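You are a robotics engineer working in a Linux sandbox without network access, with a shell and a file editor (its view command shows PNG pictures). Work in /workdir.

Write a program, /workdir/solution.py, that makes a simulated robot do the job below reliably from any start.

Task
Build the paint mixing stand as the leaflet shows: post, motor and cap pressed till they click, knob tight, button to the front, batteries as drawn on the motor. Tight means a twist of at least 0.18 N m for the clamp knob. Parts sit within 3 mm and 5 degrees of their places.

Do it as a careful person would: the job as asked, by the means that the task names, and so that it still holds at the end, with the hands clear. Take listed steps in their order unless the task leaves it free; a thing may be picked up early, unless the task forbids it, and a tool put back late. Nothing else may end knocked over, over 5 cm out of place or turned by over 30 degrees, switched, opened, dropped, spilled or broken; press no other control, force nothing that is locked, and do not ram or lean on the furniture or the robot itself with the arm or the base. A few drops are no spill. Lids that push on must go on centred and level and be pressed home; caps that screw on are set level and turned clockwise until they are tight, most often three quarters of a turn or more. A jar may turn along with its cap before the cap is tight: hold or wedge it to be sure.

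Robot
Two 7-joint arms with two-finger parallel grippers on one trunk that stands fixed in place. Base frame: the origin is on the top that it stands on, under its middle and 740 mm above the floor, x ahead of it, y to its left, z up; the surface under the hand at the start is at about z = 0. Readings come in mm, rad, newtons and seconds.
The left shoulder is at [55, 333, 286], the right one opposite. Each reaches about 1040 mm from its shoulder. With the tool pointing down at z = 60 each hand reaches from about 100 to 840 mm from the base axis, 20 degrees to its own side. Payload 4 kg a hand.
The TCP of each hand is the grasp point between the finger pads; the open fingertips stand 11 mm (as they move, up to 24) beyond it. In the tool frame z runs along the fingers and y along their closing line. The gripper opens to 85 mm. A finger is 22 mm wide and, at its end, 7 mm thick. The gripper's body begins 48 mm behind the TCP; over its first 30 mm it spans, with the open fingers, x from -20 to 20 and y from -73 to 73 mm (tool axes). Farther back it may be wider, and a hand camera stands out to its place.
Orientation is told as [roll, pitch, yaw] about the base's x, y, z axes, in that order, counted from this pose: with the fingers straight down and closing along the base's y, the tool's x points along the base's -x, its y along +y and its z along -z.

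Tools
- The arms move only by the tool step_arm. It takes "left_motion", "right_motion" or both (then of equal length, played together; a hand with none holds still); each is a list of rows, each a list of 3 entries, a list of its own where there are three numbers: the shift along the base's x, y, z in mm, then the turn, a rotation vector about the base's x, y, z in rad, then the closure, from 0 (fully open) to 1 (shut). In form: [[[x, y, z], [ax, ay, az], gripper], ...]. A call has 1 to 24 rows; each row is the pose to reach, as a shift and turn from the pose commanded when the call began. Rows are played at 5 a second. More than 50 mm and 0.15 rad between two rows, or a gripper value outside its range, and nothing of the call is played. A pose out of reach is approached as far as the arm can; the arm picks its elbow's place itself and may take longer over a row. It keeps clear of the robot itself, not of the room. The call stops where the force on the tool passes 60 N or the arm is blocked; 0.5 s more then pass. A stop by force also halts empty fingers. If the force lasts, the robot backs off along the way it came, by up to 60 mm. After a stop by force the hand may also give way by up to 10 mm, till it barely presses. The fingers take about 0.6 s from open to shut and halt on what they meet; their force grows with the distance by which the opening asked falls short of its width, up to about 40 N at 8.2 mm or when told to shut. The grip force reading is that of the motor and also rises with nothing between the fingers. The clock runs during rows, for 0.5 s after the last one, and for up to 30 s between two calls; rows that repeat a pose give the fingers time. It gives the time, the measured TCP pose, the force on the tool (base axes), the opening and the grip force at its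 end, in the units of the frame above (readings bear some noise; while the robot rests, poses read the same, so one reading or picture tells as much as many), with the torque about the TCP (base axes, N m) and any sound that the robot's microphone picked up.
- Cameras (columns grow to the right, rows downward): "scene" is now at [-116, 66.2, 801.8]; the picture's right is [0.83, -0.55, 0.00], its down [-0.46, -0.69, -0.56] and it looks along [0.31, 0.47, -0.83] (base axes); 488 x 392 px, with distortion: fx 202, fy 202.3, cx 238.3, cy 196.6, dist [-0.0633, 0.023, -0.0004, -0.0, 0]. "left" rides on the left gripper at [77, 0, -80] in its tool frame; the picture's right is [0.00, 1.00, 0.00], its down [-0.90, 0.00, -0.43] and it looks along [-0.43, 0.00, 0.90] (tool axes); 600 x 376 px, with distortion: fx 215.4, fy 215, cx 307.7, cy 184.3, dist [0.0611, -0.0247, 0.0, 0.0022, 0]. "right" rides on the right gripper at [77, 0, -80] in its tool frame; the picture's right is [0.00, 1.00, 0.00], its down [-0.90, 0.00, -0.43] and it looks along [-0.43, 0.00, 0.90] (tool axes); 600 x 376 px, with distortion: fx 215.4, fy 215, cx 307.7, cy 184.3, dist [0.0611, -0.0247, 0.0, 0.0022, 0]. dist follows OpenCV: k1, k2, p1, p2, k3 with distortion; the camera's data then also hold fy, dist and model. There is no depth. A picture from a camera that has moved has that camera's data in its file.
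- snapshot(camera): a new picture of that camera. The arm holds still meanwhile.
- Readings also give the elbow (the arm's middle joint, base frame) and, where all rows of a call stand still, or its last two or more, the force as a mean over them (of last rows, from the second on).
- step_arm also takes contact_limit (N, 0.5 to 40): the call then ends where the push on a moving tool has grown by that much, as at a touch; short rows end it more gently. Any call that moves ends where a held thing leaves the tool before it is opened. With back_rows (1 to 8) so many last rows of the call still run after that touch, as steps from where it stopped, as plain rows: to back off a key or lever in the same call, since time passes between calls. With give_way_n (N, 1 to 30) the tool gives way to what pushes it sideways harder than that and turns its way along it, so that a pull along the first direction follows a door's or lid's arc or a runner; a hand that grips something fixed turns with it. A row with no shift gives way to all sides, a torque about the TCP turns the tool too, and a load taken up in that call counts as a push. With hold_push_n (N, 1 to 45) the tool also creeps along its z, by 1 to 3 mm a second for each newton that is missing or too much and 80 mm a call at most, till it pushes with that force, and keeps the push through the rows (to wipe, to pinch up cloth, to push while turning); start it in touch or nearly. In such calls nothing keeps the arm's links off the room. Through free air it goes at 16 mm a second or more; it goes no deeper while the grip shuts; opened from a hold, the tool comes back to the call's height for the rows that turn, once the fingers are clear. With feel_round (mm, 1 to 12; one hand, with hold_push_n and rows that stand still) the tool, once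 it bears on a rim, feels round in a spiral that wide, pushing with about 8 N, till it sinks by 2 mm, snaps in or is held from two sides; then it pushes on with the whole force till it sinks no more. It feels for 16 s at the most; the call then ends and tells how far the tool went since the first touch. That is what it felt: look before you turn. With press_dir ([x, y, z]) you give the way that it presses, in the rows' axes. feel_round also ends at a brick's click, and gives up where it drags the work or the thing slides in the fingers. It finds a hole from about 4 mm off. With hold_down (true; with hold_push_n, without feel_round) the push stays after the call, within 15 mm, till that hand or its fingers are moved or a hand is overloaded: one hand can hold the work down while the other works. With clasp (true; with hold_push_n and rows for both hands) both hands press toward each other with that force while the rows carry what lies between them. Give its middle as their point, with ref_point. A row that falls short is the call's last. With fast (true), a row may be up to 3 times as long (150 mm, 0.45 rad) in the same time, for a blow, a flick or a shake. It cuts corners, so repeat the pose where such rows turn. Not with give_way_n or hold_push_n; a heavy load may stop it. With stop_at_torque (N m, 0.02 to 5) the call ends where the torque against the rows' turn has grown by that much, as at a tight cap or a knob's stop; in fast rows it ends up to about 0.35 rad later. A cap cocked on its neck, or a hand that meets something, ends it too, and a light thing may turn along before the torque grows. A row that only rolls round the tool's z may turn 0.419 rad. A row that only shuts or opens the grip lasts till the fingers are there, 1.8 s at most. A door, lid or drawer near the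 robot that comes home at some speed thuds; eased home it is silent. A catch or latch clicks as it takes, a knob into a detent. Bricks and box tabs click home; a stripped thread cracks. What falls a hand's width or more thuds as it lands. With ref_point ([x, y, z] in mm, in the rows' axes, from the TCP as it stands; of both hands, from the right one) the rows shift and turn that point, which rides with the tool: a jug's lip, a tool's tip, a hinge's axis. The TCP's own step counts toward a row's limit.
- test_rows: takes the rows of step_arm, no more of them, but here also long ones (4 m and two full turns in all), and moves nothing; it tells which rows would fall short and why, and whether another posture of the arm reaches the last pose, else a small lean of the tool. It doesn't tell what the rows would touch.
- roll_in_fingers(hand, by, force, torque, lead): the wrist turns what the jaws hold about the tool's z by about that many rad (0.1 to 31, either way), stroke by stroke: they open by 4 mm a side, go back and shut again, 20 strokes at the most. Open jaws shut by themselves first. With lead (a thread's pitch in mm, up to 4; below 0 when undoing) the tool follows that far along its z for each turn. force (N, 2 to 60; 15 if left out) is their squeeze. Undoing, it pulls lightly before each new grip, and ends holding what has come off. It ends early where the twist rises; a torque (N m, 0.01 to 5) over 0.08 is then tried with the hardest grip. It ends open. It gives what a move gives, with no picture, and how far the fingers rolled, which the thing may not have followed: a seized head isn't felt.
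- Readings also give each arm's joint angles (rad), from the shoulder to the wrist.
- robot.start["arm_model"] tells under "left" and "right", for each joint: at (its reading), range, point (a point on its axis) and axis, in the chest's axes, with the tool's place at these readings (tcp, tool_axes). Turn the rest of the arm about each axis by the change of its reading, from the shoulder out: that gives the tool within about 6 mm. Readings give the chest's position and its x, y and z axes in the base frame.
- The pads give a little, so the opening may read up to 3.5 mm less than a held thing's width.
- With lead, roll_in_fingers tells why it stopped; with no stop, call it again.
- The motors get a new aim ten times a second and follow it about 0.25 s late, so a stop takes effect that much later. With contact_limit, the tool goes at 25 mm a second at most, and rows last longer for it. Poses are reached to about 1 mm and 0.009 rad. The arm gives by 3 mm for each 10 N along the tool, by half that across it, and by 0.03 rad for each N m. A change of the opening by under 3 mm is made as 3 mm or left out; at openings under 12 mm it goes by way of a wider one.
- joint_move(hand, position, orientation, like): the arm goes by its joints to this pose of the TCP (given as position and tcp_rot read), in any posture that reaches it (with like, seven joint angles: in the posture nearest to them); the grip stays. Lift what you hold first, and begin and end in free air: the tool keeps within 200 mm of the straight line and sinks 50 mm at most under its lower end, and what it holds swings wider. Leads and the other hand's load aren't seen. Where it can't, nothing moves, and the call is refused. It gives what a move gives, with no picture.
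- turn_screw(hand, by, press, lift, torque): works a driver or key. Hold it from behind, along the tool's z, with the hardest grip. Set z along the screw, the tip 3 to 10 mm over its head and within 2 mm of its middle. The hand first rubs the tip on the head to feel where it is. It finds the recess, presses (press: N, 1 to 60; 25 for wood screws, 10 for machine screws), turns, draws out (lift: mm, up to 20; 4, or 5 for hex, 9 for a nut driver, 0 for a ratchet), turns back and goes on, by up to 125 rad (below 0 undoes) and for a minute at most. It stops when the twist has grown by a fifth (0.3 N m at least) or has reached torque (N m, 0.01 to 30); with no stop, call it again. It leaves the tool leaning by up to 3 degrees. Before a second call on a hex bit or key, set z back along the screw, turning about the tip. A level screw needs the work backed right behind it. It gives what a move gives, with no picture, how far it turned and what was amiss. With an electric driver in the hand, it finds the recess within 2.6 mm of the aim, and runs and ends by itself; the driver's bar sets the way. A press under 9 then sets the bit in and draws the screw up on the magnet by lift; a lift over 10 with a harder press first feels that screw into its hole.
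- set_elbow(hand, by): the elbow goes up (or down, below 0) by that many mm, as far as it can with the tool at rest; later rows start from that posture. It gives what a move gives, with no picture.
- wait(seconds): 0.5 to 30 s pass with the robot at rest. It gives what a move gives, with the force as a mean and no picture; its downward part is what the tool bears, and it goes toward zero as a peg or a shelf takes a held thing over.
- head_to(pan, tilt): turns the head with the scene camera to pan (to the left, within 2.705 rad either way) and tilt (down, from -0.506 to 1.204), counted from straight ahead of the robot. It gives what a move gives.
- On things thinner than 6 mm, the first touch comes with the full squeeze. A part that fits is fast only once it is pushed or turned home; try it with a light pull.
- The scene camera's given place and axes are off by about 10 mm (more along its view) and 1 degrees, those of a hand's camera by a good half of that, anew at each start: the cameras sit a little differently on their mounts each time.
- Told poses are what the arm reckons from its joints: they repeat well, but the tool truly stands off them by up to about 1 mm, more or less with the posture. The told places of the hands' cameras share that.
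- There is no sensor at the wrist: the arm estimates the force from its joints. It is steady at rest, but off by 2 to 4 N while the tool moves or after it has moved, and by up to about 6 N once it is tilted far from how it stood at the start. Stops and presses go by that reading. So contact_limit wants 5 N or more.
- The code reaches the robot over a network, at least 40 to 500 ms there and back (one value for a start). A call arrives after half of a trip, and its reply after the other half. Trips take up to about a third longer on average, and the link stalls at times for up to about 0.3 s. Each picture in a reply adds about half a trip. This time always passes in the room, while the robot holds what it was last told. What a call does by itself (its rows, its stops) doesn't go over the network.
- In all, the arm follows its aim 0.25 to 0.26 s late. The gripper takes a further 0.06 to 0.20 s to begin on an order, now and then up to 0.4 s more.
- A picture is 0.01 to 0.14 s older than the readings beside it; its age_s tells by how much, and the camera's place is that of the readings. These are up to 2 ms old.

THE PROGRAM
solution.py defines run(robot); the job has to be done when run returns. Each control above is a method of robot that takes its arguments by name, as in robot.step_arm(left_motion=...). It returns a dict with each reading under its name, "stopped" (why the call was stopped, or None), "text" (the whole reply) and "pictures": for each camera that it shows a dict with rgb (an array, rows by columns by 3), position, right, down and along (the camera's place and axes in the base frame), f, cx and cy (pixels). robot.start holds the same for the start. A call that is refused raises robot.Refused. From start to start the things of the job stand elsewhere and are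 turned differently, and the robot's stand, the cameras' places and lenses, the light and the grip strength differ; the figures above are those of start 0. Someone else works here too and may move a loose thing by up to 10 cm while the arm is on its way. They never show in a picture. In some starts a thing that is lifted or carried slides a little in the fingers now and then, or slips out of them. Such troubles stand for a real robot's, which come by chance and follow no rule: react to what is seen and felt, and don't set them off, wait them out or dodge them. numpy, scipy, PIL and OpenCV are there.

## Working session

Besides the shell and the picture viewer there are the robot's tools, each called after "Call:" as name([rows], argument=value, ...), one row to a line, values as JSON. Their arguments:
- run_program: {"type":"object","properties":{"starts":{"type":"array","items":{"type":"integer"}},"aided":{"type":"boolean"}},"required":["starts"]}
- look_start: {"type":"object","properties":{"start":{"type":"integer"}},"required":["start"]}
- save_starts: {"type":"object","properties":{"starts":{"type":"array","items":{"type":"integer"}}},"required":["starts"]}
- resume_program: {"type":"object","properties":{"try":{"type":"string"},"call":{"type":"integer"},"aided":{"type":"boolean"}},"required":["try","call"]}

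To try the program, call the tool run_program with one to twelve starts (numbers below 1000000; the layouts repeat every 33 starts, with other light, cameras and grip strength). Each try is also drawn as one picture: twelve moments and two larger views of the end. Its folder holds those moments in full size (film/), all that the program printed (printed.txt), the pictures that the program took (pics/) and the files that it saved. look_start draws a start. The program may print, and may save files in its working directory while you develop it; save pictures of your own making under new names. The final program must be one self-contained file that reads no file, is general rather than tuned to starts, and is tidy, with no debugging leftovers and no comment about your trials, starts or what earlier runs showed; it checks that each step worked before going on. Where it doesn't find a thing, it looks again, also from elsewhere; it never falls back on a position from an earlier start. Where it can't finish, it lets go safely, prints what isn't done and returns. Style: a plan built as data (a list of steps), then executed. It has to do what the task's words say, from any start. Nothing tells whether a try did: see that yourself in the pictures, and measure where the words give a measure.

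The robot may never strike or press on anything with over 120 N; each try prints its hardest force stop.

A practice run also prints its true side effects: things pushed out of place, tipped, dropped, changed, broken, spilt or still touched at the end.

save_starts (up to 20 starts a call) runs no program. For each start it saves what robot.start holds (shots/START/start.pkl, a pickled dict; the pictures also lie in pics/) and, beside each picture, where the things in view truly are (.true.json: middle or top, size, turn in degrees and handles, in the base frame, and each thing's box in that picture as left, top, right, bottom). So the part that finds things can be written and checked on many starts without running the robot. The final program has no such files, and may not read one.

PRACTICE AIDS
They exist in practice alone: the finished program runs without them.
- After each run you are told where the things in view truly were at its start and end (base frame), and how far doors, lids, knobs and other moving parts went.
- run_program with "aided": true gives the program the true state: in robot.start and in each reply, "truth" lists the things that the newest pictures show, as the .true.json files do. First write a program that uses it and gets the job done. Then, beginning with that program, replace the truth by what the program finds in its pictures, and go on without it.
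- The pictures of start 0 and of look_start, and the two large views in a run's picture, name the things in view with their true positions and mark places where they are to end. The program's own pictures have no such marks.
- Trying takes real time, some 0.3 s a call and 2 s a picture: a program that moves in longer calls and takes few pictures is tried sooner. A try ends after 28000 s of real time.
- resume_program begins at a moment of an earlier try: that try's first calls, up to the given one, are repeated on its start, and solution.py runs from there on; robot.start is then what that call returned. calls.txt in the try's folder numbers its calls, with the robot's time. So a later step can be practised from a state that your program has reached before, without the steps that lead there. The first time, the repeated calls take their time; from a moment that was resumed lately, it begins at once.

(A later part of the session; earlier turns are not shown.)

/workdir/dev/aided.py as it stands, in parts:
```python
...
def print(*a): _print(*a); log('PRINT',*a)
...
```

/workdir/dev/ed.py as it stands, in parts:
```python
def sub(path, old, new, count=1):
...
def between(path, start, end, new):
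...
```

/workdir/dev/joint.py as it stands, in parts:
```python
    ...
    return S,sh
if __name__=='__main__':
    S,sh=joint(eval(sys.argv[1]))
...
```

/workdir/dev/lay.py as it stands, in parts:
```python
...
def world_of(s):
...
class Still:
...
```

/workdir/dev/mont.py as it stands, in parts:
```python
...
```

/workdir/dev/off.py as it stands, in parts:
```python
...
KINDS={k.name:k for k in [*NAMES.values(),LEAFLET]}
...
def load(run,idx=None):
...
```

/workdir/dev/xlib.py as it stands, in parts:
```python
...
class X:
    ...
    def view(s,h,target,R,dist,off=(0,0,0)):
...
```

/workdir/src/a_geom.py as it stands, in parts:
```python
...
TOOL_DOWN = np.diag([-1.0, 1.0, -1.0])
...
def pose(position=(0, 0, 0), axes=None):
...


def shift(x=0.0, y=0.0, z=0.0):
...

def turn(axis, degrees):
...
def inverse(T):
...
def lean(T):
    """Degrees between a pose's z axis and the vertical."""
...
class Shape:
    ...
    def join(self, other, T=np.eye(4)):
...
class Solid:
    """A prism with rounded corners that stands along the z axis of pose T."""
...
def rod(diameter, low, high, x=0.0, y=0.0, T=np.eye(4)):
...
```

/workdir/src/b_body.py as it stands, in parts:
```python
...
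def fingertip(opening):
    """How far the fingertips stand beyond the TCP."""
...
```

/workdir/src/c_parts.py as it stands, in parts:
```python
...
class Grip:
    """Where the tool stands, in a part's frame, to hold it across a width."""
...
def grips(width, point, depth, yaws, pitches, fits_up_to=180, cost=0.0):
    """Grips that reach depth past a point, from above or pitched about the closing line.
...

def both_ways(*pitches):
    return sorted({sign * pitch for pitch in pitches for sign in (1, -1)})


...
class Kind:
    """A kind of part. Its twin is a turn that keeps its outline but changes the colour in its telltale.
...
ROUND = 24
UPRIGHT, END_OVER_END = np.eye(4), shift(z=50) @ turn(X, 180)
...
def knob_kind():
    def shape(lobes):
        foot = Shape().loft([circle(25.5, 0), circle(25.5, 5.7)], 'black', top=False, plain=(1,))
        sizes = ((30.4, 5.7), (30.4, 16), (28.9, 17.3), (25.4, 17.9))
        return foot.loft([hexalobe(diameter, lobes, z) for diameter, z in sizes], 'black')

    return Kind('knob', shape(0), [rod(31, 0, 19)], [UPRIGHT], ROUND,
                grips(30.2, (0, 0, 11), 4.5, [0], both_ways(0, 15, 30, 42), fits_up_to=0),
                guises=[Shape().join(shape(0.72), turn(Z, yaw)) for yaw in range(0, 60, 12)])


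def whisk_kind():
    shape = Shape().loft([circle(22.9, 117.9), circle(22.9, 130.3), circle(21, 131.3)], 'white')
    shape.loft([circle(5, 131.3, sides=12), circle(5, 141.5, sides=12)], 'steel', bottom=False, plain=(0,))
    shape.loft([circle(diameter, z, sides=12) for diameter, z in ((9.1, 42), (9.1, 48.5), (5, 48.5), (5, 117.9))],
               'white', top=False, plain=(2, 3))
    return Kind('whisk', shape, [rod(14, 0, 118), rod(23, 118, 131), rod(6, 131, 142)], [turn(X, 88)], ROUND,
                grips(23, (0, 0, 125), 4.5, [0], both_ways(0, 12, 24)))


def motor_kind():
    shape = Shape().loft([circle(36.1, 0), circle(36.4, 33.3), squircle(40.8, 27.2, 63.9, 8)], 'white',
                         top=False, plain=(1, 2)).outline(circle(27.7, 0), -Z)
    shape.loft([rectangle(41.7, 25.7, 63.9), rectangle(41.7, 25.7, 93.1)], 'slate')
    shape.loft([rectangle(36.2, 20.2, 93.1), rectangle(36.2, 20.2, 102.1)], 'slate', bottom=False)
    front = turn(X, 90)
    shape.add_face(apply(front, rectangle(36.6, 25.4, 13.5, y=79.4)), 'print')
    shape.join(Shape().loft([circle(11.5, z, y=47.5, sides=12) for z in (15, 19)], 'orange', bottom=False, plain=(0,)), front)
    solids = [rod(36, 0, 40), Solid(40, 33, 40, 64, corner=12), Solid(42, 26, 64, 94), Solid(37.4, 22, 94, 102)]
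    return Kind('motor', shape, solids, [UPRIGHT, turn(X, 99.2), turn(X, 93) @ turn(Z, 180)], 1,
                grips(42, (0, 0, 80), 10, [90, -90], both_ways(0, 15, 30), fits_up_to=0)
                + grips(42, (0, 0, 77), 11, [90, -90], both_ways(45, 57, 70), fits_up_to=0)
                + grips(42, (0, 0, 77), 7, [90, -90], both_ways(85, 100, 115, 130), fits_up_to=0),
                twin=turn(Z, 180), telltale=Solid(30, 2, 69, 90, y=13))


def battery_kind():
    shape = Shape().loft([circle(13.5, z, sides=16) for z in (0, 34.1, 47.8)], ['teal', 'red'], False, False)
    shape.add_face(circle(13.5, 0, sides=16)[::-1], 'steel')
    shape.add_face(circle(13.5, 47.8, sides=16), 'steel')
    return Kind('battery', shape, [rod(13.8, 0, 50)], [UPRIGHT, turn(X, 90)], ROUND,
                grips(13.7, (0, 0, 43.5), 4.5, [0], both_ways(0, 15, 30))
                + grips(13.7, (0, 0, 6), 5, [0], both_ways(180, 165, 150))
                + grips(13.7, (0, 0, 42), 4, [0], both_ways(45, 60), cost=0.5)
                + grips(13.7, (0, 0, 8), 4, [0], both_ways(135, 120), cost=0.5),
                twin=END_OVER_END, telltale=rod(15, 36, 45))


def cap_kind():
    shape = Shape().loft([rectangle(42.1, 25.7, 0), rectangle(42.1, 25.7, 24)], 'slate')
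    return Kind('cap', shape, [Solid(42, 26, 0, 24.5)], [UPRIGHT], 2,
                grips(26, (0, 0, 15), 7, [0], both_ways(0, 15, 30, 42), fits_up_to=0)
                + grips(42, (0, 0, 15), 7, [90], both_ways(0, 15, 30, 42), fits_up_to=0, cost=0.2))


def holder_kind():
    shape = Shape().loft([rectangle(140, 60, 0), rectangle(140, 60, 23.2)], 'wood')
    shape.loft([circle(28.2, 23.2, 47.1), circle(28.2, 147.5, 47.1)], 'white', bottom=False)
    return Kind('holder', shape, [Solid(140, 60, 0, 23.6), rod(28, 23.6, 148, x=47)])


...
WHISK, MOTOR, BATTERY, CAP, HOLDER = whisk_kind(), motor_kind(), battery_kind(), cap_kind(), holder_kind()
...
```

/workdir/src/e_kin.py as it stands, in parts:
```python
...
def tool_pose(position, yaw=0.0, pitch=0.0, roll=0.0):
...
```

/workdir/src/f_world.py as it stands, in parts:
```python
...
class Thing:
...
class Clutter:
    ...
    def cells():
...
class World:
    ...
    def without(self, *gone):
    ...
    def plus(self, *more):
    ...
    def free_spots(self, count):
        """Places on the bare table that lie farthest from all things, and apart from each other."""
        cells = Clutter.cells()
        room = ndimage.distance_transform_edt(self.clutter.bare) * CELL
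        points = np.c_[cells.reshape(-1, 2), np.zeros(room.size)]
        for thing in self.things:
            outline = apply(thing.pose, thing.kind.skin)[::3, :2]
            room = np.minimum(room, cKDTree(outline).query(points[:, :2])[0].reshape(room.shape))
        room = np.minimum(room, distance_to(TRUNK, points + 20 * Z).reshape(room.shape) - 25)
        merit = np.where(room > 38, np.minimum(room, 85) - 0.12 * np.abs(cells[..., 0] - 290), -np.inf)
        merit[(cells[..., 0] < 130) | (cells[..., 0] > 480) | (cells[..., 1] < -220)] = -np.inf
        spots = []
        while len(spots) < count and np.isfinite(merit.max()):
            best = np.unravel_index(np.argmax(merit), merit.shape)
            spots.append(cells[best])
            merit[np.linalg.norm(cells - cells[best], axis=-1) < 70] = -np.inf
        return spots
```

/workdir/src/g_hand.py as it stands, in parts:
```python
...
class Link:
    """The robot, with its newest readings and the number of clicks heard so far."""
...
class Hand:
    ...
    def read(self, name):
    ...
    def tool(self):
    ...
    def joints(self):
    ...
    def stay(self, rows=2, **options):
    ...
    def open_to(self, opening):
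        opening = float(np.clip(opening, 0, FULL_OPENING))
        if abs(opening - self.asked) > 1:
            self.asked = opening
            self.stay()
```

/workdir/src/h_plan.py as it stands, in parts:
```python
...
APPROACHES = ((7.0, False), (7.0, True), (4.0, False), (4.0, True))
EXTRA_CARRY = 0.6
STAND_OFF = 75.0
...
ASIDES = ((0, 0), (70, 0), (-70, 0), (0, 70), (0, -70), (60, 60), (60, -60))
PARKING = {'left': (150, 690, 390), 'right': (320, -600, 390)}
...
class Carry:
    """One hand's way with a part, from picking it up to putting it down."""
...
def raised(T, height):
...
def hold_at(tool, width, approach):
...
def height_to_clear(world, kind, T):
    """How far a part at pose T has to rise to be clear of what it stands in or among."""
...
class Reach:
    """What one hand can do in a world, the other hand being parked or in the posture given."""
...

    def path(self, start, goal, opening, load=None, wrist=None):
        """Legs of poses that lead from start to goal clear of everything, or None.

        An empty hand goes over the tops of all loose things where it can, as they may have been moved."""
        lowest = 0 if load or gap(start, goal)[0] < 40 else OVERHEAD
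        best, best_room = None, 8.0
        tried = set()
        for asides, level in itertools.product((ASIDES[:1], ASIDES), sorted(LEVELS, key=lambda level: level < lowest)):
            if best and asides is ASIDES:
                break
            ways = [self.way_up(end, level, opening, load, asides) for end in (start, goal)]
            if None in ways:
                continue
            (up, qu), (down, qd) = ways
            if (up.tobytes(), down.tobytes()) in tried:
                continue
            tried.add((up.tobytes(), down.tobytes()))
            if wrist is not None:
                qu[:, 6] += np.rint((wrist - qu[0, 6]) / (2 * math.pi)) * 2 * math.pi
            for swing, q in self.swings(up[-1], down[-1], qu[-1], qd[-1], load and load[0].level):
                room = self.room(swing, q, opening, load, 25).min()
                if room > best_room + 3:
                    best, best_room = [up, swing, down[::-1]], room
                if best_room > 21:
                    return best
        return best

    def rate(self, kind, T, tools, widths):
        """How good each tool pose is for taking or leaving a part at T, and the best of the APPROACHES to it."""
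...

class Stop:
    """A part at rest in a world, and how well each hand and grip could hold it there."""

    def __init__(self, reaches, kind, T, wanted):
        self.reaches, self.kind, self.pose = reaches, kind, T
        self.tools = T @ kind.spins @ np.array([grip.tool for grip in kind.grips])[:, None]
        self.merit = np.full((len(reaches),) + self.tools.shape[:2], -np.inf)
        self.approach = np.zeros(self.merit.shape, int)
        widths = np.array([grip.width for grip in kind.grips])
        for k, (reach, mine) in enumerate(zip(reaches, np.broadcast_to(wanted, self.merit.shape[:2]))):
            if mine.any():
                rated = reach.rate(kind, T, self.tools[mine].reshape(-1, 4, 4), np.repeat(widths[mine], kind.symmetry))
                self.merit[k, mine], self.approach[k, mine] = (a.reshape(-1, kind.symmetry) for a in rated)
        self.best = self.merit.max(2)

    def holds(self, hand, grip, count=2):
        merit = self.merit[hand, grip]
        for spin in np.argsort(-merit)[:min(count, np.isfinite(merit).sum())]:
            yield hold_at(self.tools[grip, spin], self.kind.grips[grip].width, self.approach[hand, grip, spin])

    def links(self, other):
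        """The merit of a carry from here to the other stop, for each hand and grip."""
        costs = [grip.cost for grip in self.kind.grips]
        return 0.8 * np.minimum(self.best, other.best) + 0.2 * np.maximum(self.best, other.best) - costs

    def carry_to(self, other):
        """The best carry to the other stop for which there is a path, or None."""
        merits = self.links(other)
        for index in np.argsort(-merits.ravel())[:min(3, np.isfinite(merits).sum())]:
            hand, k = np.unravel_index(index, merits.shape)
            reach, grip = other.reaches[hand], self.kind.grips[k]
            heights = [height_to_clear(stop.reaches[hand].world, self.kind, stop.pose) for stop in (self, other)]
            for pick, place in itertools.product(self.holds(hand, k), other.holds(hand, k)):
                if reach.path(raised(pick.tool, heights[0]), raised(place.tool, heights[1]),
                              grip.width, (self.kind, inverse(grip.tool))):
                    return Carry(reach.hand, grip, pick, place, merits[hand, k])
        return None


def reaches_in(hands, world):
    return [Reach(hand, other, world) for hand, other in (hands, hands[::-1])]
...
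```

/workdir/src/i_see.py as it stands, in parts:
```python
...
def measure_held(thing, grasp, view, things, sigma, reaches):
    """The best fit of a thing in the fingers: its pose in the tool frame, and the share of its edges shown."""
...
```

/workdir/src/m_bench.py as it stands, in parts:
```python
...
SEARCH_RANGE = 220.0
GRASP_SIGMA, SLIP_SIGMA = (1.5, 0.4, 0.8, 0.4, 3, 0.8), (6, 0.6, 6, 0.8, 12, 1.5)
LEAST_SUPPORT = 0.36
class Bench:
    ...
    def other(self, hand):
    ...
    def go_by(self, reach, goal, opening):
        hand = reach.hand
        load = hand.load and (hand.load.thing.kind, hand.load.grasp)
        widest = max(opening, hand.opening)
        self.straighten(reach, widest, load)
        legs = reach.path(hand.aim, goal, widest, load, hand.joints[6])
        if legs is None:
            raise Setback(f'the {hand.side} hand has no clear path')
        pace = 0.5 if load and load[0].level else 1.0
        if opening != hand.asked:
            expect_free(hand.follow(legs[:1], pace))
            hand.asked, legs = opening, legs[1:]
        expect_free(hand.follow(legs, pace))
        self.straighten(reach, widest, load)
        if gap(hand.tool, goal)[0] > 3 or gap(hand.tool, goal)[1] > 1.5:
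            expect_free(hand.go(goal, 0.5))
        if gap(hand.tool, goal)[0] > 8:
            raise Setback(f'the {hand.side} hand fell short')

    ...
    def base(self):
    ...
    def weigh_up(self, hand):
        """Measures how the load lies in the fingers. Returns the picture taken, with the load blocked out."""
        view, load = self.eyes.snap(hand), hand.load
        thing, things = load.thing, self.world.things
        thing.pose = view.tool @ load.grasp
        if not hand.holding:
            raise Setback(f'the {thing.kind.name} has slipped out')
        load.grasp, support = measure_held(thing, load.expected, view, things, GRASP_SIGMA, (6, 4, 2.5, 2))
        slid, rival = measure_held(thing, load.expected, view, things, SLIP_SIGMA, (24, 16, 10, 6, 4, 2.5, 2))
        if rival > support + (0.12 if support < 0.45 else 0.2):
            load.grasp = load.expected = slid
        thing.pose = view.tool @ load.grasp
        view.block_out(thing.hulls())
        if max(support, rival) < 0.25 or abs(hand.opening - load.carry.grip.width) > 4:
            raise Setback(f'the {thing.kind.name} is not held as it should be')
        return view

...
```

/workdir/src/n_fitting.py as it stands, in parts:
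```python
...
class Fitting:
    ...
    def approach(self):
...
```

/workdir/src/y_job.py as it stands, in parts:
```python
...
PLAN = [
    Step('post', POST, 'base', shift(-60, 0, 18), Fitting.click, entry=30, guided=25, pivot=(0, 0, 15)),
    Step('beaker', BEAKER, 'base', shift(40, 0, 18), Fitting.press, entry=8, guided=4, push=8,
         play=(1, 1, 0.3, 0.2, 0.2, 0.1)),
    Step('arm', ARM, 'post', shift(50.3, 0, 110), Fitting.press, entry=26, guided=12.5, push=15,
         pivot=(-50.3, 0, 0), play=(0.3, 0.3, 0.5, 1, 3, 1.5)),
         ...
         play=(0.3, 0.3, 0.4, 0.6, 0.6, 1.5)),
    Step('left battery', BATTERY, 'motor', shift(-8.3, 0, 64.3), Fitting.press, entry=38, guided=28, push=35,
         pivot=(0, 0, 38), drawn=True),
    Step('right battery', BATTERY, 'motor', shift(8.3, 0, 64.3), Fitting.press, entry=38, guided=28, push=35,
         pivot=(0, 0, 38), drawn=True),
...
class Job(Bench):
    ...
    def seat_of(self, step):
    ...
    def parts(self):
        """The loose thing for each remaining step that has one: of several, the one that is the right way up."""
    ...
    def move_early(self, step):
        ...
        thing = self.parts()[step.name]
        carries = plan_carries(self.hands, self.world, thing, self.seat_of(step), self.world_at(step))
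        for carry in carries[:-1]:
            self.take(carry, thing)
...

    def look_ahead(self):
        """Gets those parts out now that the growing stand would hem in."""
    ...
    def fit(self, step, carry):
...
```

View /workdir/runs/018_start12/film.png

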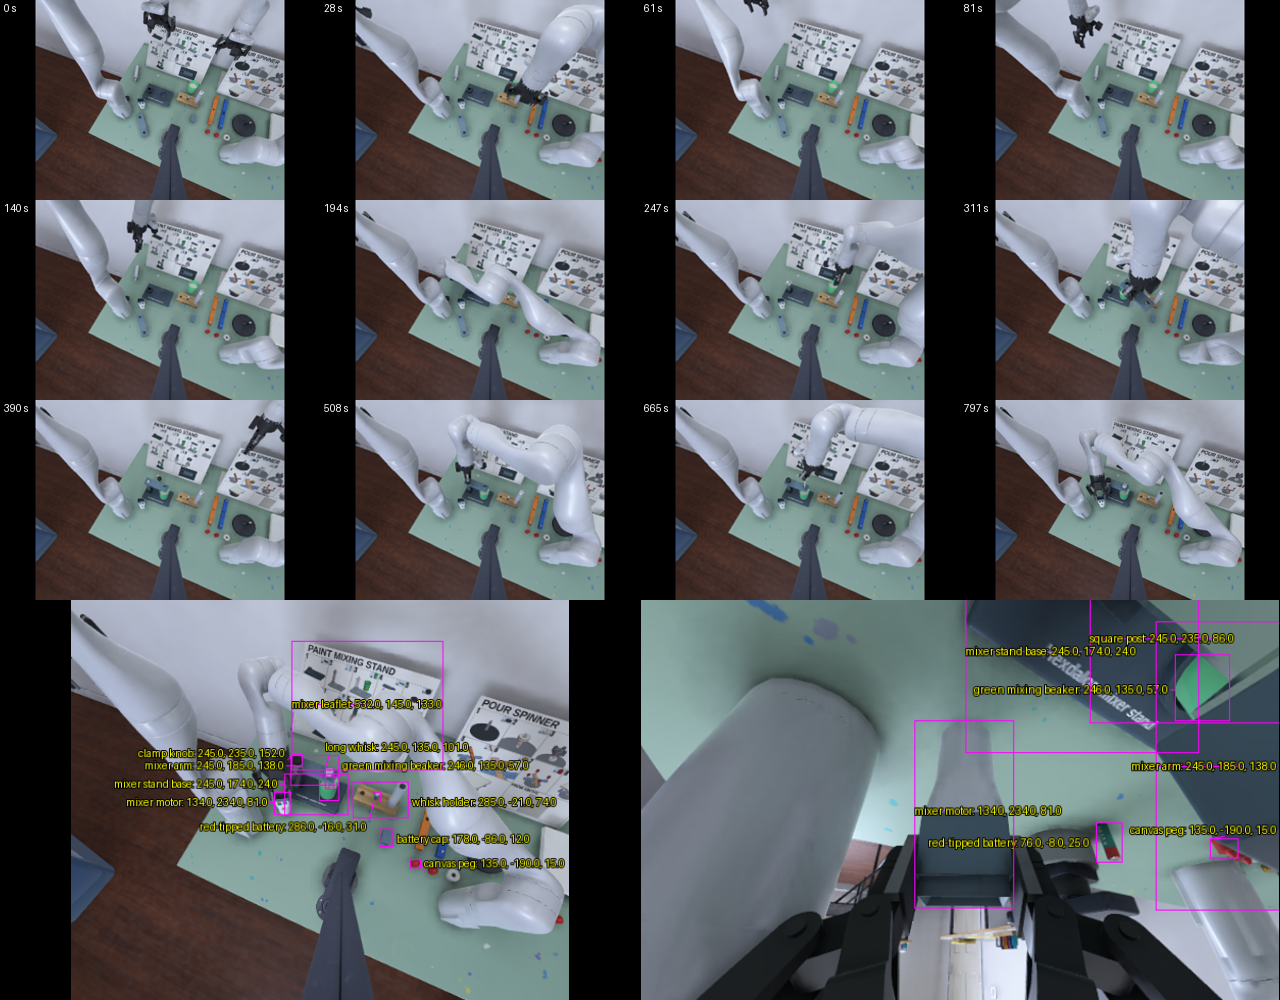

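```bash
cd /workdir; f=runs/017_start4/log.txt; n=$(grep -n "held thing left" $f | head -1 | cut -d: -f1); sed -n "$n,\$p" $f | grep "SEE arm" | head -1 | cut -c1-150; python - <<'E'
exec(open('dev/ed.py').read())
sub('c','''def both_ways(*pitches):''','''def end_grips(width, floor, pitches, past=math.inf, fits=True, cost=0.0, T=np.eye(4)):
    """Grips on a round end: the fingers come down to z = floor and reach so far past the axis at most."""
    found = []
    for pitch in pitches:
        cos, sin = math.cos(math.radians(pitch)), abs(math.sin(math.radians(pitch)))
        short = max(min(11 * cos, 4.5 * cos / max(sin, 0.01)), 22 * cos - past)
        tip = shift(np.sign(pitch) * (short - 11 * cos), 0, floor + 11 * sin)
        found.append(Grip(T @ tip @ turn(Y, pitch) @ pose(axes=TOOL_DOWN) @ shift(z=-fingertip(width)), width, fits, cost))
    return found


def both_ways(*pitches):''')
sub('c','''    return Kind('knob', shape(0), [rod(31, 0, 19)], [UPRIGHT], ROUND,
                grips(30.2, (0, 0, 11), 4.5, [0], both_ways(0, 15, 30, 42), fits_up_to=0),
''','''    holds = end_grips(30.2, 6.5, [0]) + end_grips(30.2, 3, both_ways(15, 30, 45), 13, fits=False)
    holds += end_grips(30.2, 3, both_ways(0, 22, 45), 13, fits=False, T=shift(z=19) @ turn(X, 180))
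    holds += grips(30.2, (0, 0, 11), 9, [0], both_ways(90), fits_up_to=0)
    return Kind('knob', shape(0), [rod(31, 0, 19)], [UPRIGHT, turn(X, 180), turn(X, 90)], ROUND, holds,
''')
sub('c','''                grips(23, (0, 0, 125), 4.5, [0], both_ways(0, 12, 24)))''',
'''                end_grips(23, 120.5, [0]) + end_grips(23, 119.7, both_ways(12, 24))
                + end_grips(23, 119.5, both_ways(45, 57), 9.7, cost=0.5)
                + grips(23, (0, 0, 124), 9.5, [0], both_ways(90), fits_up_to=0)
                + grips(23, (0, 0, 122), 11, [0], both_ways(115), fits_up_to=0))''')
between('c',"    return Kind('battery'","                twin=END_OVER_END","""    holds = grips(13.7, (0, 0, 25), 5.3, [0], both_ways(90), fits_up_to=0)
    for T in (UPRIGHT, END_OVER_END):
        holds += end_grips(13.7, 39, both_ways(0, 15), T=T) + end_grips(13.7, 39, both_ways(28), cost=0.4, T=T)
        holds += end_grips(13.7, 30, both_ways(15, 30), fits=False, T=T)
        holds += end_grips(13.7, 22, both_ways(45, 60), 5.3, fits=False, T=T)
    return Kind('battery', shape, [rod(13.8, 0, 50)], [UPRIGHT, turn(X, 90), turn(X, 180)], ROUND, holds,
""")
between('c',"    return Kind('cap'","def holder_kind","""    holds = []
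    for width, yaw, cost in ((26, 0, 0.0), (42, 90, 0.2)):
        holds += grips(width, (0, 0, 15), 7, [yaw], both_ways(0, 15, 30), fits_up_to=0, cost=cost)
        holds += grips(width, (0, 0, 12), 9, [yaw], both_ways(45, 135), fits_up_to=0, cost=cost)
        holds += grips(width, (0, 0, 12), 6, [yaw], both_ways(90) + [180], fits_up_to=0, cost=cost)
    return Kind('cap', shape, [Solid(42, 26, 0, 24.5)], [UPRIGHT, turn(X, 180), turn(X, 90), turn(Y, 90)], 2, holds)


""")
sub('c','''    return Kind('motor', shape, solids, [UPRIGHT, turn(X, 99.2), turn(X, 93) @ turn(Z, 180)], 1,
                grips(42, (0, 0, 80), 10, [90, -90], both_ways(0, 15, 30), fits_up_to=0)
                + grips(42, (0, 0, 77), 11, [90, -90], both_ways(45, 57, 70), fits_up_to=0)
                + grips(42, (0, 0, 77), 7, [90, -90], both_ways(85, 100, 115, 130), fits_up_to=0),
                twin=turn(Z, 180), telltale=Solid(30, 2, 69, 90, y=13))''','''    holds = (grips(42, (0, 0, 80), 10, [90, -90], both_ways(0, 15, 30), fits_up_to=0)
             + grips(42, (0, 0, 77), 11, [90, -90], both_ways(45, 57, 70), fits_up_to=0)
             + grips(42, (0, 0, 77), 7, [90, -90], both_ways(85, 100, 115, 130), fits_up_to=0)
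             + grips(26, (0, 0, 80), 10, [0, 180], both_ways(45, 60, 90, 120), fits_up_to=0, cost=0.3)
             + grips(36.2, (0, 0, 17), 12, [0, 90, 180, -90], both_ways(70, 95, 120, 145), fits_up_to=0, cost=0.3))
    rests = [UPRIGHT, turn(X, 99.2), turn(X, 93) @ turn(Z, 180), turn(X, 87.5) @ turn(Z, 90), turn(X, 87.5) @ turn(Z, -90)]
    return Kind('motor', shape, solids, rests, 1, holds, twin=turn(Z, 180), telltale=Solid(30, 2, 69, 90, y=13))''')

# gripper waits till the fingers have got there
sub('g','''            self.asked = opening
            self.stay()''','''            self.asked = opening
            for _ in range(4):
                self.stay()
                if abs(self.opening - opening) < 1.5 or (self.holding and self.read('finger_force') > 4):
                    break''')

# slides
sub('m','''GRASP_SIGMA, SLIP_SIGMA = (1.5, 0.4, 0.8, 0.4, 3, 0.8), (6, 0.6, 6, 0.8, 12, 1.5)''','''GRASP_SIGMA, SLIP_SIGMA = (1.2, 0.4, 0.9, 0.4, 2.5, 0.8), (6, 0.6, 6, 0.8, 12, 1.5)''')
between('m',"        load.grasp, support = measure_held(thing, load.expected","        thing.pose = view.tool @ load.grasp\n        view.block_out","""        tries = [(0.0, 0.0, GRASP_SIGMA, (5, 3, 2, 2)), (0.03, 3.0, GRASP_SIGMA, (5, 3, 2, 2)),
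                 (0.05, 6.0, GRASP_SIGMA, (5, 3, 2, 2)), (0.12, 0.0, SLIP_SIGMA, (24, 16, 10, 6, 4, 2.5, 2))]
        fits = []
        for doubt, sunk, sigma, reaches in tries:
            grasp, support = measure_held(thing, shift(*-sunk * view.tool[2, :3]) @ load.expected, view, things, sigma, reaches)
            fits.append((support - doubt, grasp))
        support, load.grasp = max(fits, key=lambda fit: fit[0])
        if support > fits[0][0] + 0.04:
            load.expected = load.grasp
""")
sub('m',"if max(support, rival) < 0.25 or","if support < 0.25 or")

# planner
sub('h','''    def path(self, start, goal, opening, load=None, wrist=None):''','''    def path(self, start, goal, opening, load=None, wrist=None, least=11.0):''')
sub('h','best, best_room = None, 8.0','best, best_room = None, least - 3')
sub('h','''            if best and asides is ASIDES:''','''            if best_room > 11 and asides is ASIDES:''')
sub('m','legs = reach.path(hand.aim, goal, widest, load, hand.joints[6])','legs = reach.path(hand.aim, goal, widest, load, hand.joints[6], least=3)')
between('h','class Stop:',None,'''class Stop:
    """A part at rest in a world, and how well each hand and grip could hold it there."""

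    def __init__(self, reaches, kind, T, wanted):
        self.reaches, self.kind, self.pose = reaches, kind, T
        self.tools = T @ kind.spins @ np.array([grip.tool for grip in kind.grips])[:, None]
        self.merit = np.full((len(reaches),) + self.tools.shape[:2], -np.inf)
        self.approach = np.zeros(self.merit.shape, int)
        widths = np.array([grip.width for grip in kind.grips])
        for k, (reach, mine) in enumerate(zip(reaches, np.broadcast_to(wanted, self.merit.shape[:2]))):
            if mine.any():
                rated = reach.rate(kind, T, self.tools[mine].reshape(-1, 4, 4), np.repeat(widths[mine], kind.symmetry))
                self.merit[k, mine], self.approach[k, mine] = (a.reshape(-1, kind.symmetry) for a in rated)
        self.best = self.merit.max(2) - [grip.cost for grip in kind.grips]
        self.leaving = self

    def holds(self, hand, grip, count=2):
        merit = self.merit[hand, grip]
        for spin in np.argsort(-merit)[:min(count, np.isfinite(merit).sum())]:
            yield hold_at(self.tools[grip, spin], self.kind.grips[grip].width, self.approach[hand, grip, spin])

    def lifted(self, hand, hold):
        return raised(hold.tool, height_to_clear(self.reaches[hand].world, self.kind, self.pose))

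    def carry_to(self, other):
        """The best carry to the other stop for which there is a path, or None."""
        merits = weaker(self.best, other.best)
        for hand, k in leaders(merits, 3):
            reach, grip = other.reaches[hand], self.kind.grips[k]
            for pick, place in itertools.product(self.holds(hand, k), other.holds(hand, k)):
                if reach.path(self.lifted(hand, pick), other.lifted(hand, place), grip.width, (self.kind, inverse(grip.tool))):
                    return Carry(reach.hand, grip, pick, place, merits[hand, k])
        return None


def weaker(a, b):
    """The merit of doing two things, one after the other."""
    return 0.8 * np.minimum(a, b) + 0.2 * np.maximum(a, b)


def leaders(merits, count):
    """The indexes of the highest finite merits."""
    return [np.unravel_index(index, merits.shape)
            for index in np.argsort(-merits.ravel())[:min(count, np.isfinite(merits).sum())]]


def reaches_in(hands, world):
    return [Reach(hand, other, world) for hand, other in (hands, hands[::-1])]


def ease_of_taking(hands, world, thing):
    """The merit of the best hold on a thing from which it can be carried off."""
    stop = Stop(reaches_in(hands, world.without(thing)), thing.kind, thing.pose, True)
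    for hand, k in leaders(stop.best, 4):
        grip, away = thing.kind.grips[k], tool_pose(PARKING[hands[hand].side], 90)
        for hold in stop.holds(hand, k):
            if stop.reaches[hand].path(stop.lifted(hand, hold), away, grip.width, (thing.kind, inverse(grip.tool)), least=18):
                return stop.best[hand, k]
    return -np.inf


def rests_between(kind, start, target):
    """Groups of rests by way of which a part can be turned from one pose to another, the last group first."""
    def alike(rest, T):
        return (rest @ kind.spins)[:, 2, :3].dot(T[2, :3]).max() > 0.9

    lying = [rest for rest in kind.rests if abs(rest[2, 2]) < 0.5]
    groups = [[rest for rest in kind.rests if alike(rest, target)],
              lying if start[2, :3] @ target[2, :3] < -0.5 else [],
              [rest for rest in kind.rests if alike(rest, start)]]
    return list(filter(None, groups))


def best_route(source, layers, carries):
    """The score and the carries of the best route from the source through layers of stops, the goal's layer first.

    The carries between stops are looked for only as they are needed, and kept in a dictionary."""
    for _ in range(25):
        scores, following = {stop: 4.0 for stop in layers[0]}, {}
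        for layer in layers[1:] + [[source]]:
            ahead = [stop for stop in scores if layer is layers[1] or stop not in layers[0] or not stop.later]
            best, onward = np.array([stop.best for stop in ahead]), np.array([scores[stop] for stop in ahead])
            for stop in layer if ahead else ():
                merits = weaker(weaker(stop.leaving.best, best).max((1, 2)), onward) - EXTRA_CARRY
                merits[[carries.get((stop, other), True) is None for other in ahead]] = -np.inf
                if np.isfinite(merits.max()):
                    scores[stop], following[stop] = merits.max(), ahead[np.argmax(merits)]
        route, stop = [], source
        while stop in following:
            way = stop, following[stop]
            if way not in carries:
                carries[way] = stop.leaving.carry_to(following[stop])
            route, stop = route + [carries[way]], following[stop]
        if all(route):
            return scores.get(source, -np.inf), route
    return -np.inf, []


def plan_carries(hands, world, thing, target, later=None, shunned=()):
    """The carries that bring a thing to its target, by way of free spots where it must; [] if there is no way.

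    With later, a world to come, the last carry is planned for that world and starts from a free spot."""
    kind = thing.kind
    now, then = (reaches_in(hands, each.without(thing)) for each in (world, later or world))
    source = Stop(now, kind, thing.pose, [[(hand, grip) not in shunned for grip in kind.grips] for hand in hands])
    goal = Stop(then, kind, target, [grip.fits for grip in kind.grips])
    ceiling, goal.later = min(source.best.max(), goal.best.max()), later
    if not np.isfinite(ceiling):
        return []
    layers, carries = [[goal]], {}
    score, route = (-np.inf, []) if later else best_route(source, layers + [[]], carries)
    spots = world.without(thing).plus(*(later.things if later else ())).free_spots(8)
    for rests in rests_between(kind, thing.pose, target):
        if score > min(ceiling, 2.7) - EXTRA_CARRY * len(layers) - 0.3:
            break
        poses = [shift(*spot) @ turn(Z, yaw) @ rest for spot in spots for rest in rests
                 for yaw in range(0, 360 // kind.symmetry if abs(rest[2, 2]) > 0.99 else 360, 30)]
        layers.append([Stop(now, kind, T, True) for T in poses])
        for stop in layers[1] if later and len(layers) == 2 else ():
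            stop.leaving = Stop(then, kind, stop.pose, np.isfinite(goal.best))
        score, route = best_route(source, layers, carries)
    return route
''')
E
cat dev/p1.py
```

```text
  [48] SEE arm [187.  213.8  10.2] y-94.0 l0.0 0.79/141 0.79/141 TRUE [186.0, 212.0, 10.0] -94.0 0 0.0
exec(open('dev/lay.py').read())
ST=[(POST,shift(-60,0,18)),(BEAKER,shift(40,0,18)),(ARM,shift(-9.7,0,128)),(KNOB,shift(-60,0,142.3)),(WHISK,shift(39.8,0,30.5)),(MOTOR,shift(39.8,0,142.3)),(BATTERY,shift(39.8-8.3,0,206.6)),(BATTERY,shift(39.8+8.3,0,206.6)@END_OVER_END),(CAP,shift(39.8,0,236))]
for s in eval(sys.argv[1]):
    w=world_of(s);link=Link(Still(s));hands=[Hand(link,'left'),Hand(link,'right')]
    B=[t for t in w.things if t.kind is BASE][0].pose;out=f'{s:2d}'
    t0=time.time()
    for k,rel in ST:
        c=[t for t in w.things if t.kind is k and not t.fitted]
        if k is BATTERY: c=[t for t in c if t.pose[2,2]*rel[2,2]>0]
        if not c: out+=f' | {k.name} ?';continue
        th=c[0];way=plan_carries(hands,w,th,B@rel)
        out+=f' | {k.name[:4]} '+(' '.join(f"{c.hand.side[0]}{180-lean(c.pick.tool):.0f}/{180-lean(c.place.tool):.0f}:{c.merit:.1f}" for c in way) or 'NONE!!')
        th.pose=B@rel;th.fitted=True
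    print(out,'%.0fs'%(time.time()-t0),flush=True)
```

```bash
cd /workdir; python - <<'E'
exec(open('dev/ed.py').read())
sub('h','''        self.leaving = self
''','')
sub('h','EXTRA_CARRY = 0.6','EXTRA_CARRY = 0.9')
between('h','def rests_between(',None,'''def rests_between(kind, start, target):
    """Groups of rests by way of which a part can be turned from one pose to another, the last group first."""
    def like(T):
        return [rest for rest in kind.rests if ((rest @ kind.spins)[:, 2, :3] @ T[2, :3]).max() > 0.9]

    cosine = (start @ kind.spins)[:, 2, :3] @ target[2, :3]
    lying = [rest for rest in kind.rests if abs(rest[2, 2]) < 0.5]
    return list(filter(None, [like(target), lying if cosine.max() < -0.5 else [], like(start) if cosine.max() < 0.9 else []]))


def best_route(source, layers, ends, carries):
    """The score and the carries of the best route from the source, by layers of stops, to one of the scored ends.

    The last layer comes first. Carries between stops are looked for only as they are needed, and are kept."""
    for _ in range(25 if ends else 0):
        scores, following = dict(ends), {}
        for layer in layers + [[source]]:
            ahead = list(scores)
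            best, onward = np.array([stop.best for stop in ahead]), np.array(list(scores.values()))
            for stop in layer:
                merits = weaker(weaker(stop.best, best).max((1, 2)), onward) - EXTRA_CARRY
                merits[[carries.get((stop, other), True) is None for other in ahead]] = -np.inf
                if np.isfinite(merits.max()):
                    scores[stop], following[stop] = merits.max(), ahead[np.argmax(merits)]
        route, stop = [], source
        while stop in following and all(route):
            way = stop, following[stop]
            if way not in carries:
                carries[way] = stop.carry_to(following[stop])
            route, stop = route + [carries[way]], following[stop]
        if all(route):
            return scores.get(source, -np.inf), route
    return -np.inf, []


def plan_carries(hands, world, thing, target, later=None, shunned=()):
    """The carries that bring a thing to its target, by way of free spots where it must; [] if there is no way.

    With later, a world to come, they end at a free spot from which one carry will do in that world."""
    kind = thing.kind
    now, then = (reaches_in(hands, each.without(thing)) for each in (world, later or world))
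    source = Stop(now, kind, thing.pose, [[(hand, grip) not in shunned for grip in kind.grips] for hand in hands])
    goal = Stop(then, kind, target, [grip.fits for grip in kind.grips])
    ceiling = min(source.best.max(), goal.best.max())
    if not np.isfinite(ceiling):
        return []
    spots = world.plus(*(later.things if later else ())).without(thing).free_spots(8)
    groups = [[shift(*spot) @ turn(Z, yaw) @ rest for spot in spots for rest in rests
               for yaw in range(0, 360 // kind.symmetry if abs(rest[2, 2]) > 0.99 else 360, 30)]
              for rests in rests_between(kind, thing.pose, target)]
    layers, ends, carries = [], {goal: 4.0}, {}
    if later:
        merits = [(T, weaker(Stop(then, kind, T, np.isfinite(goal.best)).best, goal.best).max()) for T in groups.pop(0)]
        ends = {Stop(now, kind, T, True): merit for T, merit in merits if np.isfinite(merit)}
    score, route = best_route(source, layers, ends, carries)
    for poses in groups:
        if score > min(ceiling, 2.4) - EXTRA_CARRY * (len(layers) + 0.9):
            break
        layers.append([Stop(now, kind, T, True) for T in poses])
        score, route = best_route(source, layers, ends, carries)
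    return route
''')
sub('y','for carry in carries[:-1]:','for carry in carries:')
sub('f','np.minimum(room, 85) - 0.12 * np.abs(cells[..., 0] - 290)','np.minimum(room, 100) - 0.15 * np.abs(cells[..., 0] - 270)')
E
cat dev/lay.py | head -30
cat > dev/p1.py <<'E'
exec(open('dev/lay.py').read())
def fmt(way): return ' '.join(f"{c.hand.side[0]}{180-lean(c.pick.tool):.0f}/{180-lean(c.place.tool):.0f}:{c.merit:.1f}" for c in way) or 'NONE!!'
def job_of(s):
    job=Job.__new__(Job);job.link=Link(Still(s));job.hands=[Hand(job.link,'left'),Hand(job.link,'right')];job.world=world_of(s);job.base.fitted=True
    job.built={'base':job.base};job.ways_up={'left battery':UPRIGHT,'right battery':END_OVER_END};job.shunned=set();job.out=''
    def take(c,t): job.t=t;job.out+=' <early %s %s>'%(t.kind.name,fmt([c]))
    def put(h,g,p): job.t.pose=g
    job.take,job.put_down=take,put
    return job
if __name__=='__main__' and len(sys.argv)>1:
  for s in eval(sys.argv[1]):
    job=job_of(s);t0=time.time()
    for sp in PLAN:
        job.look_ahead();th=job.parts().get(sp.name)
        if not th: job.out+=f' | {sp.name} ?';job.built[sp.name]=Thing(sp.kind,job.seat_of(sp),True);continue
        job.out+=f' | {sp.name[:4]} '+fmt(plan_carries(job.hands,job.world,th,job.seat_of(sp)))
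        th.pose=job.seat_of(sp);th.fitted=True;job.built[sp.name]=th
    print(s,job.out,'%.0fs'%(time.time()-t0),flush=True)
E
python -c "
exec(open('dev/off.py').read())
print([(k.name,len(k.grips)) for k in KINDS.values()])"
(timeout 560 python dev/p1.py "range(0,16)" > /tmp/pa.txt 2>&1 & timeout 560 python dev/p1.py "range(16,33)" > /tmp/pb.txt 2>&1; wait); cat /tmp/pa.txt /tmp/pb.txt | sed 's/beak [lr]0.0:3..//; s/:[23]\..//g'
```

```text
exec(open('dev/off.py').read())
from maps import things as raw_things
def layout(s):
    ts=raw_things(s);names=[t['name'] for t in ts]
    sp=[t for t in ts if t['name']=='orange spinner arm'][0]
    by=sp['centre'][1]+364
    if 'mixer stand base' not in names: ts.append(dict(name='mixer stand base',centre=[295,by,24],size=[185,112,48],yaw=-90,tilt=0,foot_top_z=[0,48]))
    if 'mixer leaflet' not in names: ts.append(dict(name='mixer leaflet',centre=[569,by,133],size=[420,193,265],yaw=-90,tilt=0,foot_top_z=[0,265]))
    if 'spinner leaflet' not in names: ts.append(dict(name='spinner leaflet',centre=[569,by-564,133],size=[420,193,265],yaw=-90,tilt=0,foot_top_z=[0,265]))
    return ts
def world_of(s):
    ts=layout(s)
    L=[t for t in ts if t['name']=='mixer leaflet'][0]
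    return World([Thing(NAMES[t['name']],true_pose(t)) for t in ts if t['name'] in NAMES]+[Thing(LEAFLET,shift(*L['centre'][:2])@turn(Z,L['yaw']))],true_clutter([t for t in ts if t is not L]))
class Still:
    def __init__(s,n): s.start=pickle.load(open(f'shots/{n}/start.pkl','rb'))
[('beaker', 7), ('arm', 98), ('whisk', 13), ('battery', 28), ('post', 17), ('knob', 14), ('motor', 86), ('cap', 24), ('holder', 0), ('base', 0), ('leaflet', 0)]
0  <early arm l45/45:1.9> | post l0/0 | beak l15/15 | arm l15/15 | knob l0/0 | whis l12/12 | moto l1/1 l42/57 l0/0 | left r15/15 l15/15:1.9 | righ NONE!! | cap l0/0 42s
1  | post l0/0 |  | arm r15/15 | knob l0/0 | whis r12/12 | moto r1/1 r42/57 l0/0 | left l15/15 | righ NONE!! | cap l0/0 35s
2  | post l0/0 |  | arm r15/15 | knob r0/0 | whis r0/0 | moto l14/14 r42/57 l0/0 | left l15/15 | righ NONE!! | cap l0/0 37s
3  | post l0/0 |  | arm r15/15 | knob r0/0 | whis r0/0 | moto r1/1 r42/57 l0/0 | left r15/15:1.9 | righ NONE!! | cap l0/0 41s
4  | post l7/80:1.3 |  | arm r0/0 | knob r0/0 | whis r12/12 | moto r30/30 l0/0 | left l45/45 l15/15:1.9 | righ NONE!! | cap l0/0 32s
5  | post l0/0 | beak r15/15 | arm l15/15 | knob ? | whis l12/12 | moto l45/45 l0/0 | left l45/45 l15/15 | righ NONE!! | cap r0/0 l0/0 26s
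6  | post l7/7 l30/57:1.9 |  | arm r0/0 | knob r15/15 l0/0 | whis r12/12 | moto r1/1 r54/45 l0/0 | left l15/15 | righ NONE!! | cap l15/15 l0/0 57s
7  | post l30/57:1.6 r0/0 |  | arm r0/0 | knob l0/0 | whis r0/0 | moto r1/1 l42/57 r0/0 | left l15/15 | righ NONE!! | cap l0/0 41s
8  | post l0/0 | beak l15/15 | arm l30/30 | knob l0/0 | whis l12/12 | moto l16/16 l29/70 l0/0 | left l45/45 l15/15:1.9 | righ NONE!! | cap l0/0 34s
9  | post r30/57:1.8 |  | arm r15/15 | knob r15/15 l0/0 | whis r0/0 | moto l42/57 l0/0 | left l15/15 | righ NONE!! | cap l0/0 35s
10  <early arm r30/30:1.9> | post l0/0 |  | arm l15/15 | knob l0/0 | whis r12/12 | moto r42/57:1.5 l0/0 | left l15/15 | righ NONE!! | cap l0/0 50s
11  | post l0/0 | beak r15/15 | arm l30/30 | knob l0/0 | whis l0/0 | moto l0/0 | left l15/15:1.9 | righ NONE!! | cap l0/0 9s
12  <early motor l45/45> | post r30/57:1.8 |  | arm r0/0 | knob l45/45 r0/0 | whis r0/0 | moto l0/0 | left r60/30:1.8 l45/45 l15/15 | right battery ? | cap l0/0 44s
13  | post l0/0 |  | arm r15/15 | knob r0/0 | whis r0/0 | moto l0/0 | left l15/15 | righ NONE!! | cap l0/0 12s
14  | post l30/57:1.7 |  | arm r0/0 | knob r0/0 | whis r0/0 | moto l0/0 | left l15/15 | righ NONE!! | cap l0/0 15s
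16  | post l30/57:1.2 |  | arm r0/0 | knob r15/15 l0/0 | whis r0/0 | moto r1/1 r42/57 l0/0 | left l15/15:1.9 | righ NONE!! | cap l0/0 41s
17  | post l30/57:1.9 | beak r15/15 | arm l15/15 | knob l15/15 l0/0 | whis l12/12 | moto l0/0 | left r15/15 l15/15:1.9 | righ NONE!! | cap r0/0 l0/0 18s
18  | post l0/0 | beak r15/15 | arm l15/15 | knob l0/0 | whis l12/12 | moto l16/16 l42/57 l0/0 | left l15/15 | righ NONE!! | cap l30/30 l0/0 31s
19  | post l17/70:1.5 |  | arm r15/15 | knob r0/0 | whis r12/12 | moto r4/4 r42/57 l0/0 | left l15/15 | righ NONE!! | cap l0/0 41s
20  | post l0/0 | beak l15/15 | arm l45/45 | knob l0/0 | whis l12/12 | moto l15/15 l0/0 | left r15/15 l15/15:1.9 | righ NONE!! | cap l0/0:1.9 24s
21  | post l30/57:1.6 |  | arm r15/15 | knob l0/0 | whis r0/0 | moto r29/70:1.9 r0/0 | left l15/15 | righ NONE!! | cap l0/0 30s
22  | post l0/0 |  | arm r15/15 | knob l0/0 | whis r0/0 | moto r0/0 | left l15/15 | righ NONE!! | cap l0/0 12s
23  | post l0/0 |  | arm r0/0 | knob r0/0 | whis r0/0 | moto r15/15 l0/0 | left r15/15:1.9 | righ NONE!! | cap l0/0 24s
24  | post r30/57:1.8 |  | arm r15/15 | knob l0/0 | whis r0/0 | moto r1/1 r42/57 l0/0 | left l15/15 | righ NONE!! | cap l0/0 43s
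25  | post l0/0 |  | arm r15/15 | knob r15/15 l0/0 | whis r0/0 | moto r4/4 r42/57 l0/0 | left l15/15 | righ NONE!! | cap l15/15 l0/0 45s
26  | post l17/70:1.2 |  | arm r15/15 | knob r0/0 | whis r12/12 | moto r0/0 | left l15/15 | righ NONE!! | cap l0/0 15s
27  | post l3/3 l30/57:1.9 |  | arm l15/15 | knob r15/15 l0/0 | whis l0/0 | moto l16/16 r42/57 l0/0 | left l15/15:1.9 | righ NONE!! | cap l0/0 49s
28  | post l0/0 |  | arm l0/0 | knob r0/0 | whis r0/0 | moto r1/1 l42/57 r0/0 | left l15/15:1.9 | righ NONE!! | cap l0/0 41s
29  | post l0/0 |  | arm r15/15 | knob l0/0 | whis r12/12 | moto r29/70:1.7 r0/0 | left l15/15 | righ NONE!! | cap l0/0 28s
30  | post l0/0 |  | arm r0/0 | knob l0/0 | whis r12/12 | moto r1/1 r42/57 l0/0 | left l15/15 | righ NONE!! | cap l0/0 36s
31  | post l30/57:1.9 l0/0 | beak r15/15 | arm l15/15 | knob l0/0 | whis l12/12 | moto l45/45 l0/0 | left l15/15 | righ NONE!! | cap r0/0 l0/0 25s
32  | post l0/0 | beak r15/15 | arm l30/30 | knob l0/0 | whis l12/12 | moto l42/57 l0/0 | left r0/0 l15/15:1.9 | righ NONE!! | cap l0/0 23s
```

```bash
cd /workdir; python - <<'E'
exec(open('dev/ed.py').read())
sub('h','EXTRA_CARRY = 0.9\n','')
between('h','def best_route(',None,'''def burden(merit):
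    """What a carry costs: one for the lift itself, and more the less merit it has."""
    return 1 + 0.4 * np.maximum(3.3 - merit, 0) ** 2


def best_route(source, layers, ends, carries):
    """The cost and the carries of the best route from the source, by layers of stops, to one of the priced ends.

    The last layer comes first. Carries between stops are looked for only as they are needed, and are kept."""
    for _ in range(25 if ends else 0):
        costs, following = dict(ends), {}
        for layer in layers + [[source]]:
            ahead = list(costs)
            best, onward = np.array([stop.best for stop in ahead]), np.array(list(costs.values()))
            for stop in layer:
                total = burden(weaker(stop.best, best).max((1, 2))) + onward
                total[[carries.get((stop, other), True) is None for other in ahead]] = np.inf
                if np.isfinite(total.min()):
                    costs[stop], following[stop] = total.min(), ahead[np.argmin(total)]
        route, stop = [], source
        while stop in following and all(route):
            way = stop, following[stop]
            if way not in carries:
                carries[way] = stop.carry_to(following[stop])
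            route, stop = route + [carries[way]], following[stop]
        if all(route):
            return costs.get(source, np.inf), route
    return np.inf, []


def plan_carries(hands, world, thing, target, later=None, shunned=()):
    """The carries that bring a thing to its target, by way of free spots where it must; [] if there is no way.

    With later, a world to come, they end at a free spot from which one carry will do in that world."""
    kind = thing.kind
    now, then = (reaches_in(hands, each.without(thing)) for each in (world, later or world))
    source = Stop(now, kind, thing.pose, [[(hand, grip) not in shunned for grip in kind.grips] for hand in hands])
    goal = Stop(then, kind, target, [grip.fits for grip in kind.grips])
    least = burden(source.best.max()) + burden(goal.best.max())
    if not np.isfinite(least):
        return []
    spots = world.plus(*(later.things if later else ())).without(thing).free_spots(8)
    groups = [[shift(*spot) @ turn(Z, yaw) @ rest for spot in spots for rest in rests
               for yaw in range(0, 360 // kind.symmetry if abs(rest[2, 2]) > 0.99 else 360, 30)]
              for rests in rests_between(kind, thing.pose, target)]
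    layers, ends, carries = [], {goal: 0.0}, {}
    if later:
        merits = [(T, weaker(Stop(then, kind, T, np.isfinite(goal.best)).best, goal.best).max()) for T in groups.pop(0)]
        ends = {Stop(now, kind, T, True): burden(merit) for T, merit in merits if np.isfinite(merit)}
    cost, route = best_route(source, layers, ends, carries)
    for poses in groups:
        if cost < least + 1.5 * (len(layers) + bool(later)):
            break
        layers.append([Stop(now, kind, T, True) for T in poses])
        cost, route = best_route(source, layers, ends, carries)
    return route
''')
sub('c',"end_grips(13.7, 39, both_ways(0, 15), T=T) + end_grips(13.7, 39, both_ways(28), cost=0.4, T=T)","end_grips(13.7, 40, both_ways(0, 15), T=T) + end_grips(13.7, 39.5, both_ways(28), cost=0.4, T=T)")
E
cat > dev/q6.py <<'E'
exec(open('dev/p1.py').read().replace("__name__=='__main__'","0"))
job=job_of(1)
for sp in PLAN[:-2]:
    th=job.parts()[sp.name];th.pose=job.seat_of(sp);th.fitted=True;job.built[sp.name]=th
sp=PLAN[-2];th=job.parts()[sp.name];print(th.pose,job.seat_of(sp))
R=reaches_in(job.hands,job.world.without(th))
print(Stop(R,BATTERY,th.pose,True).best,Stop(R,BATTERY,job.seat_of(sp),True).best)
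print(fmt(plan_carries(job.hands,job.world,th,job.seat_of(sp))))
E
python dev/q6.py
```

```text
[[ -0.22  -0.97  -0.   381.  ]
 [ -0.97   0.22   0.   -67.  ]
 [  0.     0.    -1.    56.  ]
 [  0.     0.     0.     1.  ]] [[  0.   -1.   -0.  295. ]
 [ -1.   -0.   -0.   75.9]
 [  0.    0.   -1.  256.6]
 [  0.    0.    0.    1. ]]
[[ -inf  -inf  -inf  -inf  -inf  -inf  -inf  -inf  -inf  -inf  -inf  -inf  -inf  -inf  -inf  3.15  -inf  3.14  2.56  2.47  2.93  2.72  2.94  2.81  1.74  2.07  1.78  -inf]
 [ -inf  -inf  -inf  -inf  -inf  -inf  -inf  -inf  -inf  -inf  -inf  -inf  -inf  -inf  -inf  3.16  -inf  3.04  2.51  2.2   2.86  2.76  2.87  2.51  -inf  2.07  1.46 -0.01]] [[-inf -inf -inf -inf -inf -inf -inf -inf -inf -inf -inf -inf -inf -inf -inf 1.8  1.89 1.57 0.64 0.56 -inf -inf -inf -inf -inf -inf -inf -inf]
 [-inf -inf -inf -inf -inf -inf -inf -inf -inf -inf -inf -inf -inf -inf -inf 1.65 1.84 1.88 0.83 0.97 -inf -inf -inf -inf -inf -inf -inf -inf]]
r15/15:2.1
```

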